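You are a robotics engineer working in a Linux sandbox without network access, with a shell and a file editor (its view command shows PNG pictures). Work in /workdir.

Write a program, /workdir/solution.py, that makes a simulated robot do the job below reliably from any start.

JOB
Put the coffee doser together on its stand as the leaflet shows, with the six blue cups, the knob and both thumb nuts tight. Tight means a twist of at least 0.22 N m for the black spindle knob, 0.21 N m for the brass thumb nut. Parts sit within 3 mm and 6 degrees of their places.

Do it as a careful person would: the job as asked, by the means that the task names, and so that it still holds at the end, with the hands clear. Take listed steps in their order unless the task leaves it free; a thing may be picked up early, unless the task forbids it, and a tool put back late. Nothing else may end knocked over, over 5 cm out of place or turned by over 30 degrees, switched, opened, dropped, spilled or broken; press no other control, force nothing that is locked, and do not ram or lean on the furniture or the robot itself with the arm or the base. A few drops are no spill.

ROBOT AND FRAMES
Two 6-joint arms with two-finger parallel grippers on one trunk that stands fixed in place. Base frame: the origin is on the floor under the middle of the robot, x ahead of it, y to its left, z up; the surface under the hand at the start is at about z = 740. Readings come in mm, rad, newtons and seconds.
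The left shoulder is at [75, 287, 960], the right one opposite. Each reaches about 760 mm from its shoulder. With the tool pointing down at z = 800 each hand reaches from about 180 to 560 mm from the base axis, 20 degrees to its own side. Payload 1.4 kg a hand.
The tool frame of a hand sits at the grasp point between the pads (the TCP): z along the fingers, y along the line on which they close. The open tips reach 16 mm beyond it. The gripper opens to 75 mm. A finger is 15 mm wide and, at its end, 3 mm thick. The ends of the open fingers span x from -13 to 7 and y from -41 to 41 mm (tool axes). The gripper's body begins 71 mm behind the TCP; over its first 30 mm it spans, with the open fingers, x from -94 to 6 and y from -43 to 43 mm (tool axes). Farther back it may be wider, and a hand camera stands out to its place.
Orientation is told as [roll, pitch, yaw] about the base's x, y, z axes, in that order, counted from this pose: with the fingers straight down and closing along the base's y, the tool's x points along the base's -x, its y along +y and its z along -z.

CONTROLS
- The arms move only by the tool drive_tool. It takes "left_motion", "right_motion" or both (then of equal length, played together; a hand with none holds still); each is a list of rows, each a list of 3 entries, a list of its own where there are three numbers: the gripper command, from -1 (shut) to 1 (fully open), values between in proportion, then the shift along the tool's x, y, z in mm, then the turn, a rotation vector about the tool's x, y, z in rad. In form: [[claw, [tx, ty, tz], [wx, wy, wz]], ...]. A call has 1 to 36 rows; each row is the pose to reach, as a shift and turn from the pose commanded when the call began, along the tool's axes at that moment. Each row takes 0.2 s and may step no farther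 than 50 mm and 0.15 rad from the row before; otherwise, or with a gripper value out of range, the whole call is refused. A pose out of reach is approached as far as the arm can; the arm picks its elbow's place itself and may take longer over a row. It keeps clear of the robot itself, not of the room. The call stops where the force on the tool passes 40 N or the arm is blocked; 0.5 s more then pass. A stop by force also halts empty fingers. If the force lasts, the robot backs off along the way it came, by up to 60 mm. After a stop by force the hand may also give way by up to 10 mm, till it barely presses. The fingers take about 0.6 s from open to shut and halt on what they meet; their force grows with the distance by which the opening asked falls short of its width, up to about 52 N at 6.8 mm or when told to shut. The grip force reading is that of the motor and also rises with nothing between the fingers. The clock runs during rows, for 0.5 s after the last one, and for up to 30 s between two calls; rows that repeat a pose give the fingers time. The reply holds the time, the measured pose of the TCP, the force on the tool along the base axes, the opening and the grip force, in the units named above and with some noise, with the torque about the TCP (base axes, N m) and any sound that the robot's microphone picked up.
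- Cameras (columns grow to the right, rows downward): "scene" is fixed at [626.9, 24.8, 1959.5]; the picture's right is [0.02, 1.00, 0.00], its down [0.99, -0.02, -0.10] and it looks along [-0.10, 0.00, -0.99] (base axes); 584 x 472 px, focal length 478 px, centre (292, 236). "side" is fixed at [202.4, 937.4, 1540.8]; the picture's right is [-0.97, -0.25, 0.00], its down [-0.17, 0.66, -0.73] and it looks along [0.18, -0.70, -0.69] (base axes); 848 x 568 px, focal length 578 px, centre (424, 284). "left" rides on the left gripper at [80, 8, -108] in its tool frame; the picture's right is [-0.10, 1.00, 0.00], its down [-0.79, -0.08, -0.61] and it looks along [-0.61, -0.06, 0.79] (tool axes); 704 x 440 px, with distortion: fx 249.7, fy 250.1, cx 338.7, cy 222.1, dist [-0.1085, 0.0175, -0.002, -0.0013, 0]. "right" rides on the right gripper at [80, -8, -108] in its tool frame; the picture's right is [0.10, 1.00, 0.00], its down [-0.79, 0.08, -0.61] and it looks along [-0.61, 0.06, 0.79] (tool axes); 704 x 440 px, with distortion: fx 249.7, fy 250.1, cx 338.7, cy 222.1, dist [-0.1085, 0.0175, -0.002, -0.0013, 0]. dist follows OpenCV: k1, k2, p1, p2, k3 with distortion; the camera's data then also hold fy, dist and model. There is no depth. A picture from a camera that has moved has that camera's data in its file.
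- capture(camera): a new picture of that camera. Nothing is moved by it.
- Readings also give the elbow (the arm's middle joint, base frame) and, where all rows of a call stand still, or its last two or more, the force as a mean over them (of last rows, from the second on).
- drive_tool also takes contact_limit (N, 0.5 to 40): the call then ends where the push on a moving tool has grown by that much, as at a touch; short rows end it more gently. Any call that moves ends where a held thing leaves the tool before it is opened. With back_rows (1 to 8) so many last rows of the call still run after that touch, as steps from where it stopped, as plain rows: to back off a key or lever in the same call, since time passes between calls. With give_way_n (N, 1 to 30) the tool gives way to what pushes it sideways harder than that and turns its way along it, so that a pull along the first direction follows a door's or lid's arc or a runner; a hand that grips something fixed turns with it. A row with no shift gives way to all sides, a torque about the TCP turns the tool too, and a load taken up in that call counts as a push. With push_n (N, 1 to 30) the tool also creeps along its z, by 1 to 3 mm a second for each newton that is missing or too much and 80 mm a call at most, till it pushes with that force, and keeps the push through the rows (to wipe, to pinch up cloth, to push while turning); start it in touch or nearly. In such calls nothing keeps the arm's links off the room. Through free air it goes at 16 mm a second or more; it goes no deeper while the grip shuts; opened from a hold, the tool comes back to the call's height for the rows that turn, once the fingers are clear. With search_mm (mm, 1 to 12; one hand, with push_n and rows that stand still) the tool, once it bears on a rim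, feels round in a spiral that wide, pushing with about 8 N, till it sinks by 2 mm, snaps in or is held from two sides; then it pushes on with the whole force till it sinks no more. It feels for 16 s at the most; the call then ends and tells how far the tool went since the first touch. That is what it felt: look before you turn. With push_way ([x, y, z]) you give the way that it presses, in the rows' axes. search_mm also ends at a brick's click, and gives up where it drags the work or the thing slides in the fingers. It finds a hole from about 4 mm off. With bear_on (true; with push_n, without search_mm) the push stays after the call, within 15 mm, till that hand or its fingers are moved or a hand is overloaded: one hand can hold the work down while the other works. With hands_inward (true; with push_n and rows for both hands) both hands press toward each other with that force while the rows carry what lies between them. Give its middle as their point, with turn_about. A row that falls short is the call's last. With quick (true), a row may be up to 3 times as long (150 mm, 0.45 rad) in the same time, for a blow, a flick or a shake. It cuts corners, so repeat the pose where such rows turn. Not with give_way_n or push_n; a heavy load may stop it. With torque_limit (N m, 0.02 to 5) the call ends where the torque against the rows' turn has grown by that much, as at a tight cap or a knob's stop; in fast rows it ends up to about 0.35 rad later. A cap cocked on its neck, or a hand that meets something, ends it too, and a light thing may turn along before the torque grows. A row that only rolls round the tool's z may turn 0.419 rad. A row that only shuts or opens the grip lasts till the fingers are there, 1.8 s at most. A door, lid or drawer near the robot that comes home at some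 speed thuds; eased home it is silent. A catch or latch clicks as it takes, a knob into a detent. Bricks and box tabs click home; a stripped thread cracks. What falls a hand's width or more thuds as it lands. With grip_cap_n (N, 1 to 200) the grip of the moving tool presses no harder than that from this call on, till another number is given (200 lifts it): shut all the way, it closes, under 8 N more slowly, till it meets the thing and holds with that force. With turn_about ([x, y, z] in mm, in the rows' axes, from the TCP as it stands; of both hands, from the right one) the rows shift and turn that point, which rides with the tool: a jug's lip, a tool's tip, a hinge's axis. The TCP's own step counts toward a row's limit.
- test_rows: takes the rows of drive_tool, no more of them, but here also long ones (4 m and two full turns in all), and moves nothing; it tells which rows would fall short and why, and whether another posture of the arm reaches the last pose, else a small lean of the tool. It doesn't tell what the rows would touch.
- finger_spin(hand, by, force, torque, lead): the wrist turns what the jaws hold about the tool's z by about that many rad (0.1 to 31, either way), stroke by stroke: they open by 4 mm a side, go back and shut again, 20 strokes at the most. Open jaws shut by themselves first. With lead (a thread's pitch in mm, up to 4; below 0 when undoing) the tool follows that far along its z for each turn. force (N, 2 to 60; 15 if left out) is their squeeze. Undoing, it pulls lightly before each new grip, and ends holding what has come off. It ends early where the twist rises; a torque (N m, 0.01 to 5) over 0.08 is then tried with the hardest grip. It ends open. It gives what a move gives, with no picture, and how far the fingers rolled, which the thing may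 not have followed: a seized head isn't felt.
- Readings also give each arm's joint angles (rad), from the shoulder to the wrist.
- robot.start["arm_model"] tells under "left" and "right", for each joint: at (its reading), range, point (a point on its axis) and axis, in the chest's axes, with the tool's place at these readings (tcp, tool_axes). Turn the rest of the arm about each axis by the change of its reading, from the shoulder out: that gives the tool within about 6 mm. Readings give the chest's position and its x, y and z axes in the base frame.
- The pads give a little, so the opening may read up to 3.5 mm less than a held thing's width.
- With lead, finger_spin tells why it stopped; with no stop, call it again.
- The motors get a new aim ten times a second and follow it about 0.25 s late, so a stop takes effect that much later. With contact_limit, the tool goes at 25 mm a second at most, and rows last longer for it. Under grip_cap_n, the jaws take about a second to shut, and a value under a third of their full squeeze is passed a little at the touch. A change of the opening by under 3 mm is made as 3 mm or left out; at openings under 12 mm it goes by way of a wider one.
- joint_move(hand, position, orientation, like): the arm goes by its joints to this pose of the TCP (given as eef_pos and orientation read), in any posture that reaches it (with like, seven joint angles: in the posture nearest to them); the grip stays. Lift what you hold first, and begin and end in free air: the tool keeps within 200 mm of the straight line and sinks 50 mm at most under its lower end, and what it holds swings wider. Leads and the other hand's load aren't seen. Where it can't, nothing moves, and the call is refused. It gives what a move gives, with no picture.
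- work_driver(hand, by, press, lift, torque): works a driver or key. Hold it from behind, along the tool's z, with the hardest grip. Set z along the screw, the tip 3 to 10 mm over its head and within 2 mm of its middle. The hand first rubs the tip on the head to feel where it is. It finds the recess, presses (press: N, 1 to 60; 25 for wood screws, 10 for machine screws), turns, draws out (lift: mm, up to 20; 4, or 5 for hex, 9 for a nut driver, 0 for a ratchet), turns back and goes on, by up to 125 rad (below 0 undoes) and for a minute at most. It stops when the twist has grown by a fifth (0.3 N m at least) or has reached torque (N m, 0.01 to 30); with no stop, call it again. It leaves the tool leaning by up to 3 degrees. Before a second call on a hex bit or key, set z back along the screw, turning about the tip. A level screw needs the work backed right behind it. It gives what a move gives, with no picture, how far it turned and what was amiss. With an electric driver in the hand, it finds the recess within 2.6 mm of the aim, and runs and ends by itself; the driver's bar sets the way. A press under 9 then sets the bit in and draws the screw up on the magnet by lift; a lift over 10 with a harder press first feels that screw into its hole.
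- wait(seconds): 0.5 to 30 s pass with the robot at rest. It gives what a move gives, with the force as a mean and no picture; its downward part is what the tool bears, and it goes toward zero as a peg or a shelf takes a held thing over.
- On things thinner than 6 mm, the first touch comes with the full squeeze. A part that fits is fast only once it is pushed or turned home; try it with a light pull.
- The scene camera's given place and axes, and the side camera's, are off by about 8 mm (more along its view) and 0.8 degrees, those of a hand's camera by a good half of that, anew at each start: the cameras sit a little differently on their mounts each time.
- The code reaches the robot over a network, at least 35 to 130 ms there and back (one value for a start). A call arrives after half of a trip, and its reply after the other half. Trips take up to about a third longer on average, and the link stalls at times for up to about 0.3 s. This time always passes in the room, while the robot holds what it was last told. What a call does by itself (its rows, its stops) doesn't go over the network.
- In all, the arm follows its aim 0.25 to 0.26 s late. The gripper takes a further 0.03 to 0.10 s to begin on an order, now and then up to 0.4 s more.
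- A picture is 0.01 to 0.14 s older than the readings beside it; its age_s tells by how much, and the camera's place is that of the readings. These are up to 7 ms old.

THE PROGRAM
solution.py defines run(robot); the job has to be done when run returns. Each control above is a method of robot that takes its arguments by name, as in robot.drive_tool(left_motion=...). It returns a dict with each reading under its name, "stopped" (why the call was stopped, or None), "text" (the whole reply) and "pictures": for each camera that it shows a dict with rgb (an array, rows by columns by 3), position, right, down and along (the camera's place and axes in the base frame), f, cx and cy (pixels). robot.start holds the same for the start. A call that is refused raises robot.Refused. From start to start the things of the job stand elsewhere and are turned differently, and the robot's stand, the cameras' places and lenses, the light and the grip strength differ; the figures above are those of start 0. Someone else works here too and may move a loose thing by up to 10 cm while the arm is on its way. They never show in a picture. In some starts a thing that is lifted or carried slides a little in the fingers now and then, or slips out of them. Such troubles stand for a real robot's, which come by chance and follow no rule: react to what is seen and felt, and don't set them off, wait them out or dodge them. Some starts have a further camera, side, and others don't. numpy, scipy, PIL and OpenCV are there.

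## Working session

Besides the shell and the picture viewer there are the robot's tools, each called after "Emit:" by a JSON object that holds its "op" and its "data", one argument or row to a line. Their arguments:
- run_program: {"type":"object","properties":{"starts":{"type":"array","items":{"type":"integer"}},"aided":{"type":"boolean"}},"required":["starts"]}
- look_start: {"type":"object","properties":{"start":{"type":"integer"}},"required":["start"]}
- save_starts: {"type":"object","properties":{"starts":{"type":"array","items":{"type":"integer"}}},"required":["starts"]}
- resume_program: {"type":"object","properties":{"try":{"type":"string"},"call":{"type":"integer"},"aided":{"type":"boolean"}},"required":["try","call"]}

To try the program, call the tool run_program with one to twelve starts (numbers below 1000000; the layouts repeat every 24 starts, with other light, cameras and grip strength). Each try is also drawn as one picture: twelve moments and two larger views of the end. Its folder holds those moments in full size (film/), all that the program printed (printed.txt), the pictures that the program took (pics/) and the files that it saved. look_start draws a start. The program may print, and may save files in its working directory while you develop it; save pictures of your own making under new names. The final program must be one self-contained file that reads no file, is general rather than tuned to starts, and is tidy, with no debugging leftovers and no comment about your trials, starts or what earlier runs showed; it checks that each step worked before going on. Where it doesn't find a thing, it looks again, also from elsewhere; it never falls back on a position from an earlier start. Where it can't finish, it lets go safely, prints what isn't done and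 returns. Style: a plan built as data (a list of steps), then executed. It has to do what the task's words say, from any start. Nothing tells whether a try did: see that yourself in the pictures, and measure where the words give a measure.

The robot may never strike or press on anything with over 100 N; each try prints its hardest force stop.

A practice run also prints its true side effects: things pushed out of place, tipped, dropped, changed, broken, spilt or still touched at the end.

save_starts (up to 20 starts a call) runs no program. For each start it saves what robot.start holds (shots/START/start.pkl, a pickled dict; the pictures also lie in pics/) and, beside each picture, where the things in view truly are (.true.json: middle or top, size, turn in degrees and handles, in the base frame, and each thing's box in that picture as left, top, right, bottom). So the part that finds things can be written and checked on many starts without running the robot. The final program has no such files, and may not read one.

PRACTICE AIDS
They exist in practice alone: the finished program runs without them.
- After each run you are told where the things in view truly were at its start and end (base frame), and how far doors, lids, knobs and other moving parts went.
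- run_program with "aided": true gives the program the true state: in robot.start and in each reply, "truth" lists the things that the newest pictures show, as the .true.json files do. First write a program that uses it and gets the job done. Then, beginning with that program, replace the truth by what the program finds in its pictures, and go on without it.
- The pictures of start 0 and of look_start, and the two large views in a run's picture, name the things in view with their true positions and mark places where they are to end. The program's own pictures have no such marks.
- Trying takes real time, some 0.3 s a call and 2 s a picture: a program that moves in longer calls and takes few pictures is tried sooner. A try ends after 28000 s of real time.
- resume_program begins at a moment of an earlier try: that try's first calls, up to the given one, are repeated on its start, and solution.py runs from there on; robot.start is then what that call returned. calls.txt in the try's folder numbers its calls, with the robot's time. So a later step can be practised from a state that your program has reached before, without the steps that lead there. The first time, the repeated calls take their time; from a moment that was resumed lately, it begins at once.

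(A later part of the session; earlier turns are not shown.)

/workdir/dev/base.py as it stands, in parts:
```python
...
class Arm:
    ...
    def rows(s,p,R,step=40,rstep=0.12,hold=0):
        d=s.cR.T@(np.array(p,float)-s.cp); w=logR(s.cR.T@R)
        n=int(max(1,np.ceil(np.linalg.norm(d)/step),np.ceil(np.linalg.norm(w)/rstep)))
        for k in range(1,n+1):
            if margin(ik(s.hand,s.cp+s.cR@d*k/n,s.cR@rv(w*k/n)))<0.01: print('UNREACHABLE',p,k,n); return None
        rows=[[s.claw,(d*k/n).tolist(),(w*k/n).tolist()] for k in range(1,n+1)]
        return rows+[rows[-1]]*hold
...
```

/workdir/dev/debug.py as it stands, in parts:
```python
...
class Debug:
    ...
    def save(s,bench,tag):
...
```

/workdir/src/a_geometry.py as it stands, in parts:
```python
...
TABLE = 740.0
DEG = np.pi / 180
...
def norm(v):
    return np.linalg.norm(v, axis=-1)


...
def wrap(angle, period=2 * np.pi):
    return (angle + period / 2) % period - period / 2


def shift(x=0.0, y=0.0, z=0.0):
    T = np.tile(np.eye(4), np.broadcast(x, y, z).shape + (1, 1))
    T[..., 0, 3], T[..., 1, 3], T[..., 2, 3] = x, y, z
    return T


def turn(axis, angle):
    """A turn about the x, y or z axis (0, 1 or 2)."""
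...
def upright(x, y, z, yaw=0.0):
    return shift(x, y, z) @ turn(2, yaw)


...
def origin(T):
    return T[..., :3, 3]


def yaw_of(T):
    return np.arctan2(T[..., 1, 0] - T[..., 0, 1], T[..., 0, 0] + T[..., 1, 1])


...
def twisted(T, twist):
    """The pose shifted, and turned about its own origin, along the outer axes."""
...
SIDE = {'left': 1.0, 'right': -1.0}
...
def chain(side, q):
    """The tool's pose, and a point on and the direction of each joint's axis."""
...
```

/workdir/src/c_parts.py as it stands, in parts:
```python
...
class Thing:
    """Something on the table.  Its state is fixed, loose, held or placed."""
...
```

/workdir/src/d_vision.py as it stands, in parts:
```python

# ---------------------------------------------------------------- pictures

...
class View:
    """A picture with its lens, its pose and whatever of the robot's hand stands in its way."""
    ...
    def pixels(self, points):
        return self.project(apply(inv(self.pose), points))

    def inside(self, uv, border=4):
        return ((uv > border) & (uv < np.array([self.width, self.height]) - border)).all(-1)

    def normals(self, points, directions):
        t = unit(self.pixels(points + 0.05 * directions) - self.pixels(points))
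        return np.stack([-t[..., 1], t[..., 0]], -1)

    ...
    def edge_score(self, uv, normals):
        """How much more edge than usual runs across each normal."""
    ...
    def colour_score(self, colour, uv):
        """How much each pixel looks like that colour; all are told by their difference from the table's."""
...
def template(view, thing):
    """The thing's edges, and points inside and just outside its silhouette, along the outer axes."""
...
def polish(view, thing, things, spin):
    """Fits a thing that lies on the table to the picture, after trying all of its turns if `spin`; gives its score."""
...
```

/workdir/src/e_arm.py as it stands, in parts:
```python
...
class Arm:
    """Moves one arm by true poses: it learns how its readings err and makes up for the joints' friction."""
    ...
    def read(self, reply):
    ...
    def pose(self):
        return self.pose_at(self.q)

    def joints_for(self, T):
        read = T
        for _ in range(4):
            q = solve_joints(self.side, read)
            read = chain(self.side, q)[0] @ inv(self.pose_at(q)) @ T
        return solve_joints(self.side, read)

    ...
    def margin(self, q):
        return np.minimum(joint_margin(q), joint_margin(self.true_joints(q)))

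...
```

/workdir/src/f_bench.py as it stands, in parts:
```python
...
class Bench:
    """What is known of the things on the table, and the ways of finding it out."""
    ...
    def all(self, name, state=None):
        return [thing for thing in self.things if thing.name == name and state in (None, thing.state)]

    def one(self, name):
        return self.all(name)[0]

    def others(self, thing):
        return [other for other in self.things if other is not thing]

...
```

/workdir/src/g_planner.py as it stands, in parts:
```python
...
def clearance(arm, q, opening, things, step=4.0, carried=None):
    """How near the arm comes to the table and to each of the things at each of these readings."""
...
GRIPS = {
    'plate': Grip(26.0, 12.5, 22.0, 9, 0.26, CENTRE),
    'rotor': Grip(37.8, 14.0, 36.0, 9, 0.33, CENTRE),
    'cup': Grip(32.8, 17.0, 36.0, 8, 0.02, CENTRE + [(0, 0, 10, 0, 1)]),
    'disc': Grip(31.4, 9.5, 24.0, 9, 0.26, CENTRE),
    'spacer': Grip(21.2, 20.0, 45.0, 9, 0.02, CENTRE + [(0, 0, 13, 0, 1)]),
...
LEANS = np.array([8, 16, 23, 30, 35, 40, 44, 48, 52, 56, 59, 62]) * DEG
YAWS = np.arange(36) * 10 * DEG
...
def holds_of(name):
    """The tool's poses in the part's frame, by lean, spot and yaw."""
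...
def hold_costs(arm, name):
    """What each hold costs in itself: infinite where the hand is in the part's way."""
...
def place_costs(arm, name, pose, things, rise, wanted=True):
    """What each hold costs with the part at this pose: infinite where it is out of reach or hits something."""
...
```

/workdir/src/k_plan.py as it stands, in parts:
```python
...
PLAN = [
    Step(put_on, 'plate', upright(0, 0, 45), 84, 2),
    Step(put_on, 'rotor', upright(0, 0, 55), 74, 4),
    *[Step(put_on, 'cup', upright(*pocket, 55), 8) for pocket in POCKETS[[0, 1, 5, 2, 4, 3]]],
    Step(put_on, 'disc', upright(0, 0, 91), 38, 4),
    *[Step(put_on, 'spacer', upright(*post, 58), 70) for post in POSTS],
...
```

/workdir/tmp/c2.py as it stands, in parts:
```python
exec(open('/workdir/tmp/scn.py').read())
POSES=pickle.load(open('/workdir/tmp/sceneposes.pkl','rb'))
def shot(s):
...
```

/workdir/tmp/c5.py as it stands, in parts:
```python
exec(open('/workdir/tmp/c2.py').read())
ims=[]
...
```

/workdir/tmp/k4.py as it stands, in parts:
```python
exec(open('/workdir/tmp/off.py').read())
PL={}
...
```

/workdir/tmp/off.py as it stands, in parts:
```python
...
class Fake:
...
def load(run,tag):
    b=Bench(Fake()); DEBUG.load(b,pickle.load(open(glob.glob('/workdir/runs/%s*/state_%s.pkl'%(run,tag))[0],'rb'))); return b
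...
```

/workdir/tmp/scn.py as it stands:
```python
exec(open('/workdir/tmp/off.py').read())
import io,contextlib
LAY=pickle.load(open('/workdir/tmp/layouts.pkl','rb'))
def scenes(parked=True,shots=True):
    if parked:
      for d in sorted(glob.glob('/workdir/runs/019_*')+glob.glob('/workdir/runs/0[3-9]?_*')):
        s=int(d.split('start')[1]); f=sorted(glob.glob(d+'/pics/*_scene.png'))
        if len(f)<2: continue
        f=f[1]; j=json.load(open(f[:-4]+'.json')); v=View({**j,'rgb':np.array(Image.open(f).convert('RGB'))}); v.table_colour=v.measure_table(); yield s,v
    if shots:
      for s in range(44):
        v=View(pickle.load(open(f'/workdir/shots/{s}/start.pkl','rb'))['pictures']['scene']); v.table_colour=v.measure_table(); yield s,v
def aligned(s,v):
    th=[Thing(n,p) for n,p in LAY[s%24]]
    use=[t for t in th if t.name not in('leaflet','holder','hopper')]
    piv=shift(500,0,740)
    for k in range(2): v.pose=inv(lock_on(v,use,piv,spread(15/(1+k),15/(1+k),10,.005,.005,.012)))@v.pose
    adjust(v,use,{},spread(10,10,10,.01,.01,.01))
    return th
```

View /workdir/tmp/a.png

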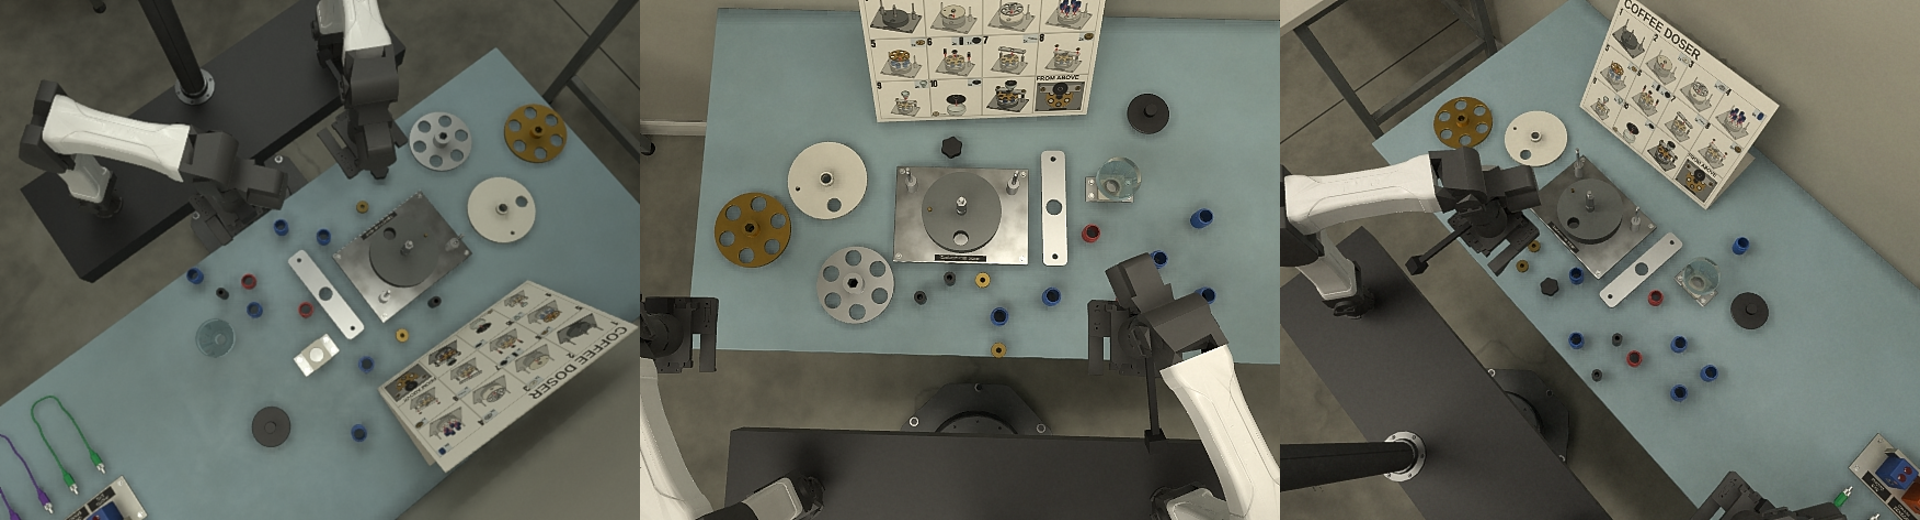

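```bash
cd /workdir; cat > tmp/p6.py <<'EOF'
exec(open('/workdir/tmp/scn.py').read())
err=float(sys.argv[1]); lim=float(sys.argv[2])
for s in range(24):
    b=Bench(Fake(s)); b.things=[Thing('platform',np.eye(4))]+[Thing(n,p) for n,p in LAY[s]]
    S=b.one('stand').pose
    for a in b.arms:
        a.pose_at=(lambda a:lambda q:twisted(chain(a.side,q)[0],np.r_[0,0,0,turn(2,-a.side*0.4)[:3,:3]@[0,err,0]]))(a)
    fixed=[t for t in b.things if t.state=='fixed']
    for t in b.things:
        if t.name not in GRIPS or t.pose[0,3]<560: continue
        steps=[i for i,st in enumerate(PLAN) if st.part==t.name and st.action is put_on]
        before=[Thing(st.part,S@st.place) for st in PLAN[:steps[0]] if st.action is put_on]
        later=[o for o in b.things if o.state=='loose' and o is not t and o.name not in [p.name for p in before]]
        def best(things):
            r=[]
            for a in b.arms:
                own=hold_costs(a,t.name); c=own+place_costs(a,t.name,t.pose,things,25,own<np.inf); i=np.unravel_index(c.argmin(),c.shape); r.append((c.min(),a.hand[0],LEANS[i[0]]/DEG))
            return '%.1f%s%.0f'%min(r),min(r)[0]
        now=best(fixed+before+later)
        if now[1]>lim: print(s,t.name,origin(t.pose)[:2].round(),'in turn',now[0],'first',best(b.others(t))[0],'fixed only',best(fixed)[0],'free',best([])[0],flush=True)
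EOF
for e in 0 0.07 -0.07; do echo err $e; python3 tmp/p6.py $e 5.5; done
```

```text
err 0
2 nut [658. 153.] in turn infl8 first 2.3l35 fixed only 2.3l35 free 1.4l35
2 spacer [671.  89.] in turn 6.2l59 first 2.6l40 fixed only 2.6l40 free 1.3l44
5 spacer [651.  14.] in turn 8.0l62 first 3.0l44 fixed only 3.0l44 free 1.6l48
9 nut [584.  64.] in turn infl8 first 1.9l30 fixed only 1.9l30 free 0.9l30
10 nut [680.  22.] in turn infl8 first infl8 fixed only infl8 free 2.9l48
11 nut [597.  23.] in turn infl8 first 1.6l30 fixed only 1.6l30 free 1.2l35
14 nut [657.  41.] in turn 7.3r52 first 7.0r52 fixed only 3.8r52 free 1.9l44
14 spacer [645. 142.] in turn infl8 first 0.7l35 fixed only 0.7l35 free 0.6l35
18 lid [ 784. -313.] in turn 7.1r59 first 7.1r59 fixed only 7.1r59 free 7.1r59
18 knob [702.  78.] in turn infl8 first infl8 fixed only infl8 free 2.4l52
22 cup [ 765. -142.] in turn infl8 first infl8 fixed only 5.9r59 free 5.9r59
err 0.07
2 nut [658. 153.] in turn infl8 first 2.4l35 fixed only 2.4l35 free 1.4l35
2 spacer [671.  89.] in turn 6.2l59 first 2.6l40 fixed only 2.6l40 free 1.3l44
5 spacer [651.  14.] in turn 8.0l62 first 3.0l44 fixed only 3.0l44 free 1.6l48
9 nut [584.  64.] in turn infl8 first 1.9l30 fixed only 1.9l30 free 0.9l30
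10 nut [680.  22.] in turn infl8 first infl8 fixed only infl8 free 2.9l48
11 nut [597.  23.] in turn infl8 first 1.6l30 fixed only 1.6l30 free 1.2l35
14 nut [657.  41.] in turn 7.3r52 first 7.0r52 fixed only 3.8r52 free 1.9l44
14 spacer [645. 142.] in turn infl8 first 0.7l35 fixed only 0.7l35 free 0.6l35
18 lid [ 784. -313.] in turn 7.1r59 first 7.1r59 fixed only 7.1r59 free 7.1r59
18 knob [702.  78.] in turn infl8 first infl8 fixed only infl8 free 2.4l52
22 cup [ 765. -142.] in turn infl8 first infl8 fixed only 5.9r59 free 5.9r59
err -0.07
0 knob [667. 170.] in turn 6.6l48 first 3.7l44 fixed only 3.7l44 free 1.2l40
2 nut [658. 153.] in turn infl8 first 3.8l35 fixed only 3.8l35 free 1.6l40
2 spacer [671.  89.] in turn infl8 first 3.2l44 fixed only 3.2l44 free 1.6l48
5 spacer [651.  14.] in turn infl8 first 3.7l48 fixed only 3.7l48 free 1.9l52
9 nut [584.  64.] in turn infl8 first 2.1l30 fixed only 2.0l30 free 1.1l35
10 nut [680.  22.] in turn infl8 first infl8 fixed only infl8 free 3.7l52
11 nut [597.  23.] in turn infl8 first 3.7l35 fixed only 3.7l35 free 1.4l40
14 nut [657.  41.] in turn infl8 first infl8 fixed only 6.2r52 free 2.2l48
14 cup [ 762. -161.] in turn infl8 first infl8 fixed only infl8 free infl8
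14 spacer [645. 142.] in turn infl8 first 1.3l35 fixed only 1.3l35 free 0.9l40
16 nut [602.  70.] in turn 6.7l48 first 2.0l30 fixed only 2.0l30 free 1.2l35
18 lid [ 784. -313.] in turn infl8 first infl8 fixed only infl8 free infl8
18 knob [702.  78.] in turn infl8 first infl8 fixed only infl8 free 3.1l52
20 hopper [664.  74.] in turn 6.6l56 first 1.6l48 fixed only 1.6l48 free 1.6l48
22 cup [ 765. -142.] in turn infl8 first infl8 fixed only infl8 free infl8
```

```bash
cd /workdir; cat > tmp/p7.py <<'EOF'
exec(open('/workdir/tmp/scn.py').read())
for s,name,x in ((10,'nut',680),(18,'knob',702),(14,'nut',657)):
    b=Bench(Fake(s)); b.things=[Thing(n,p) for n,p in LAY[s]]
    t=[t for t in b.all(name) if abs(t.pose[0,3]-x)<3][0]; things=[b.one('stand'),b.one('leaflet')]
    t.pose=shift(*origin(t.pose))
    print(s,name,origin(t.pose),'stand',origin(things[0].pose),'leaflet',origin(things[1].pose))
    g=GRIPS[name]; H=holds_of(name); rows=[]
    for a in b.arms:
        T=t.pose@H; q=a.joints_for(T); m=a.margin(q); m2=a.margin(a.joints_for(shift(z=25)@T)); own=hold_costs(a,name)
        for i in zip(*np.nonzero((m>-0.03))):
            gaps=clearance(a,q[i][None],g.width+g.room,things)[0]
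            rows.append((min(gaps.min()/100,m[i]),a.hand,LEANS[i[0]]/DEG,i[1],wrap(YAWS[i[2]])/DEG,m[i],m2[i],own[i],gaps,q[i]))
    rows.sort(key=lambda r:-r[0])
    for r in rows[:8]: print('  %s lean %.0f spot %d yaw %.0f margin %.2f %.2f own %.1f'%r[1:8],r[8],r[9])
EOF
python3 tmp/p7.py
```

```text
10 nut [679.77  22.12 740.  ] stand [517.63   4.3  740.  ] leaflet [727.72 -19.02 740.  ]
  left lean 52 spot 1 yaw -50 margin 0.14 0.14 own 2.6 [ 5.03 -4.94 20.  ] [ 0.34  1.4   0.65  0.26  1.16 -0.35]
  left lean 56 spot 1 yaw -60 margin 0.07 0.08 own 3.1 [-5.25  4.3  19.19] [ 0.3   1.47  0.54  0.31  0.97 -0.48]
  left lean 48 spot 1 yaw -40 margin 0.11 0.11 own 2.3 [ 6.5  -6.04 20.  ] [ 0.37  1.4   0.61  0.32  1.33 -0.22]
  left lean 48 spot 0 yaw -40 margin 0.10 0.09 own 1.3 [ 3.5  -6.68 19.58] [ 0.37  1.42  0.58  0.33  1.33 -0.22]
  left lean 52 spot 0 yaw -50 margin 0.13 0.13 own 1.6 [ 2.03 -6.85 18.52] [ 0.34  1.41  0.63  0.26  1.16 -0.35]
  left lean 56 spot 0 yaw -60 margin 0.06 0.07 own 2.1 [-8.25  3.19 17.74] [ 0.3   1.49  0.51  0.32  0.97 -0.48]
  left lean 56 spot 1 yaw -50 margin 0.24 0.25 own 3.1 [-5.25 -9.51 20.  ] [ 0.33  1.34  0.83  0.07  1.13 -0.33]
  left lean 52 spot 1 yaw -40 margin 0.24 0.24 own 2.6 [ 5.03 -9.96 20.  ] [ 0.37  1.32  0.82  0.12  1.31 -0.21]
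18 knob [702.  78. 740.] stand [568.24  55.45 740.  ] leaflet [770.19  19.78 740.  ]
  left lean 48 spot 1 yaw -40 margin 0.04 0.03 own 2.3 [12.   -3.53 20.  ] [ 0.27  1.45  0.49  0.42  1.26 -0.3 ]
  left lean 48 spot 1 yaw -30 margin 0.15 0.14 own 2.3 [12.   -4.41 20.  ] [ 0.3   1.37  0.66  0.29  1.4  -0.15]
  left lean 48 spot 0 yaw -30 margin 0.12 0.12 own 1.3 [ 7.   -4.89 20.  ] [ 0.3   1.39  0.63  0.3   1.41 -0.15]
  left lean 52 spot 1 yaw -30 margin 0.26 0.26 own 2.6 [10.53 -5.44 20.  ] [ 0.3   1.29  0.86  0.09  1.39 -0.14]
  left lean 59 spot 1 yaw -60 margin 0.01 0.02 own 3.4 [-7.47 -6.58 20.  ] [ 0.19  1.52  0.43  0.36  0.86 -0.54]
  left lean 48 spot 0 yaw -40 margin 0.00 -0.01 own 1.3 [ 7.   -7.84 20.  ] [ 0.27  1.49  0.43  0.44  1.26 -0.3 ]
  left lean 52 spot 1 yaw -50 margin 0.03 0.03 own 2.6 [10.53 -9.11 20.  ] [ 0.23  1.47  0.48  0.4   1.08 -0.43]
  left lean 52 spot 0 yaw -30 margin 0.25 0.25 own 1.6 [ 5.53 -9.81 20.  ] [ 0.3   1.31  0.83  0.1   1.39 -0.14]
14 nut [657.39  41.18 740.  ] stand [517.45 154.59 740.  ] leaflet [722.97 135.29 740.  ]
  right lean 52 spot 1 yaw 40 margin 0.20 0.20 own 2.6 [ 5.03  9.64 20.  ] [ 0.48  1.36  0.75  0.14  1.4  -0.13]
  right lean 52 spot 1 yaw 50 margin 0.11 0.11 own 2.6 [ 5.03 15.46 20.  ] [ 0.45  1.42  0.61  0.25  1.24 -0.27]
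  right lean 48 spot 1 yaw 40 margin 0.03 0.02 own 2.3 [ 6.5   9.03 20.  ] [ 0.49  1.47  0.47  0.38  1.42 -0.14]
  right lean 52 spot 0 yaw 40 margin 0.18 0.19 own 1.6 [ 2.03  8.74 20.  ] [ 0.48  1.37  0.73  0.15  1.4  -0.13]
  right lean 52 spot 0 yaw 50 margin 0.10 0.10 own 1.6 [ 2.03 13.02 20.  ] [ 0.45  1.44  0.58  0.26  1.24 -0.27]
  right lean 48 spot 0 yaw 40 margin 0.00 -0.00 own 1.3 [ 3.5  8.8 20. ] [ 0.49  1.5   0.42  0.39  1.42 -0.14]
  right lean 48 spot 0 yaw 30 margin 0.05 0.05 own 1.3 [ 3.5  -0.81 20.  ] [ 0.52  1.46  0.51  0.34  1.57 -0.  ]
  right lean 48 spot 1 yaw 30 margin 0.07 0.07 own 2.3 [ 6.5  -1.26 20.  ] [ 0.52  1.44  0.54  0.33  1.57 -0.  ]
```

```bash
cd /workdir; cat > tmp/x.py <<'EOF'
exec(open('/workdir/tmp/off.py').read())
POSES=pickle.load(open('/workdir/tmp/sceneposes.pkl','rb'))
ims=[]
for s in range(30):
    f=Fake(s)
    for cam in ('scene','side'):
      if cam not in f.start['pictures']: continue
      v=View(f.start['pictures'][cam])
      for h in SIDE:
        a=Arm(f,h); T=chain(a.side,a.q)[0]; c=origin(T@a.mount); uv=v.pixels(c[None])[0]
        d=norm(c-origin(v.pose)); k=v.focus[0]/d
        if not v.inside(uv,30) or k<0.62: continue
        n=int(130*k); im=cv2.getRectSubPix(v.rgb,(n,n),tuple(map(float,uv))); im=cv2.resize((255*(im/255)**.5).astype(np.uint8),(260,260),interpolation=cv2.INTER_CUBIC)
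        cv2.circle(im,(130,130),36,(255,255,0)); cv2.putText(im,'%d %s %s'%(s,cam,h),(2,12),0,.45,(255,0,0)); ims.append(im)
ims=ims[:20]
while len(ims)%5: ims.append(0*ims[0])
Image.fromarray(np.vstack([np.hstack(ims[i:i+5]) for i in range(0,len(ims),5)])).save('/workdir/tmp/a.png')
EOF
python3 tmp/x.py
```

```text
(no output)
```

View /workdir/tmp/a.png

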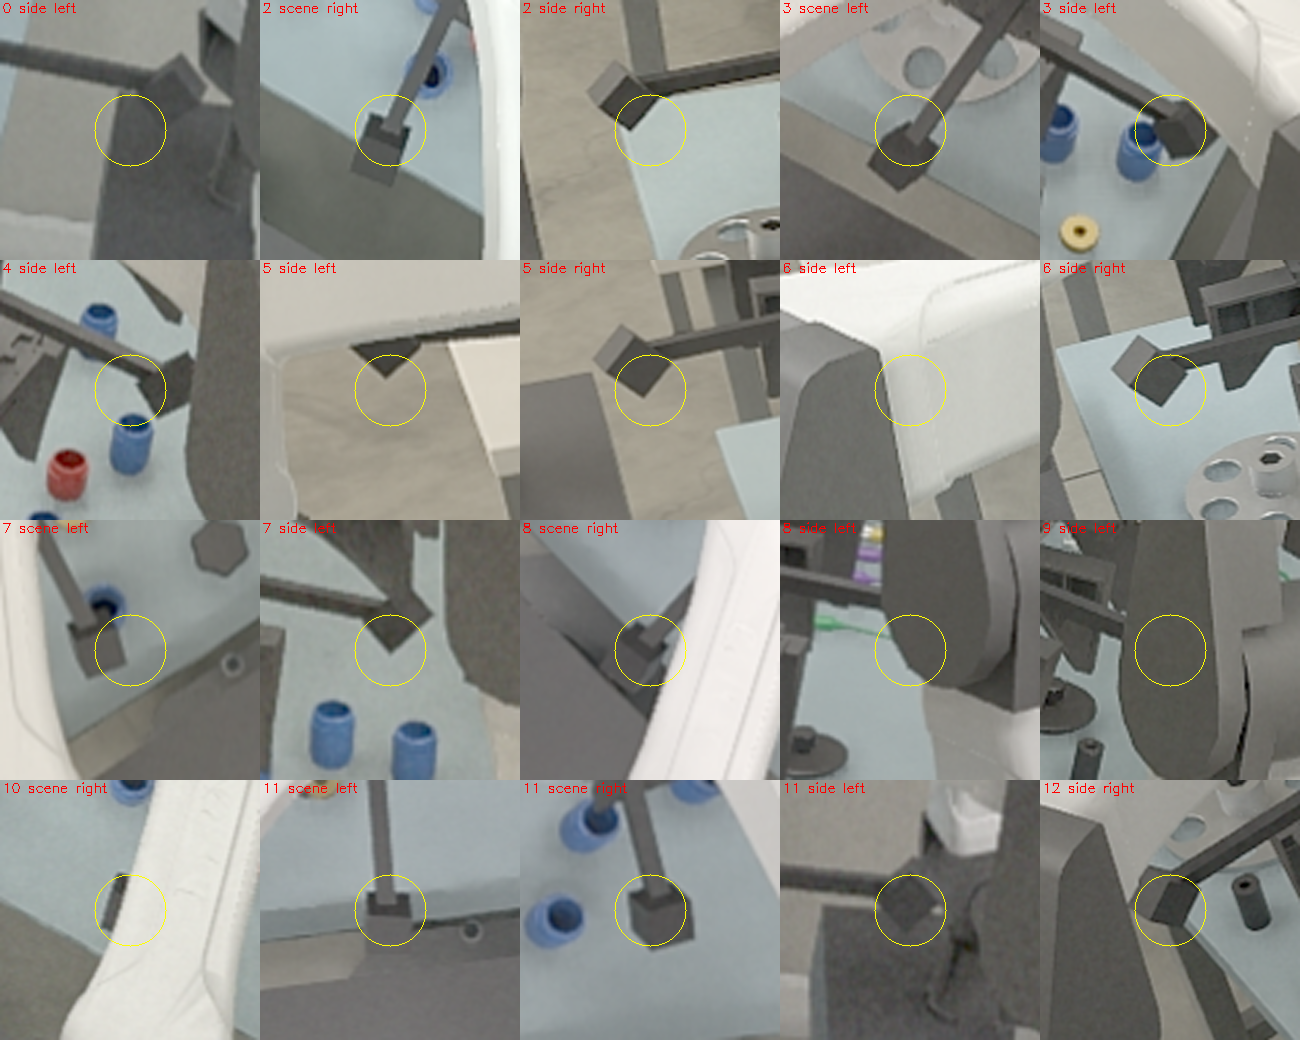

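```bash
cd /workdir; cat > tmp/c6.py <<'EOF'
exec(open('/workdir/tmp/c2.py').read())
R={'in':[],'empty':[],'table':[]}
for s in POSES:
    v,th,free=shot(s); h=[t for t in th if t.name=='hopper'][0]; rest=[t for t in th if t.name not in('hopper','holder')]; S=[t for t in th if t.name=='stand'][0]
    cases=[]
    if h in free: cases.append(('in' if h.pose[2,3]>743 else 'table',origin(h.pose)))
    if h.pose[2,3]<743: cases+=[('empty',origin(t.pose)) for t in free if t.name=='holder']
    for k,p in cases:
        hop=Thing('hopper',shift(*p[:2],TABLE+6*(k!='table'))); a=polish(v,hop,rest,False)
        e,d,inner,outer=template(v,hop); edge=v.edge_score(v.pixels(e),v.normals(e,d)).mean(); top=e[:,2]>hop.pose[2,3]+83; rim=v.edge_score(v.pixels(e[top]),v.normals(e[top],d[top])).mean()
        hol=Thing('holder',upright(*origin(hop.pose)[:2],TABLE,yaw_of(S.pose))); b=polish(v,hol,rest,False)
        R[k].append((a,edge,rim,b,v.colour_score('table',v.pixels(inner)).mean(),np.median(v.colour_score('light',v.pixels(inner)))))
for k,r in R.items():
    print(k,len(r),'   hopper edge rim holder tablecol light'); print(np.percentile(r,[0,10,50,90,100],axis=0))
EOF
python3 tmp/c6.py
```

```text
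in 25    hopper edge rim holder tablecol light
[[ 0.94  0.36  0.48  1.07  0.73 -0.19]
 [ 1.08  0.48  0.58  1.16  0.76 -0.17]
 [ 1.45  0.71  0.78  1.28  0.84 -0.14]
 [ 1.7   1.03  1.03  1.62  0.93 -0.06]
 [ 1.85  1.09  1.08  1.66  0.97 -0.01]]
empty 52    hopper edge rim holder tablecol light
[[-0.01 -0.05 -0.26  0.55  0.16 -0.78]
 [ 0.19  0.09 -0.07  2.03  0.36 -0.08]
 [ 0.44  0.25  0.12  2.19  0.49  0.  ]
 [ 0.64  0.4   0.3   2.33  0.6   0.28]
 [ 0.8   0.5   0.44  2.62  0.64  0.37]]
table 51    hopper edge rim holder tablecol light
[[ 1.3   0.38  0.37 -0.01  0.87 -0.37]
 [ 1.62  0.53  0.61  0.05  0.97 -0.27]
 [ 2.09  0.84  0.89  0.2   1.   -0.22]
 [ 2.58  1.19  1.18  0.37  1.   -0.19]
 [ 2.89  1.39  1.35  0.49  1.   -0.14]]
```

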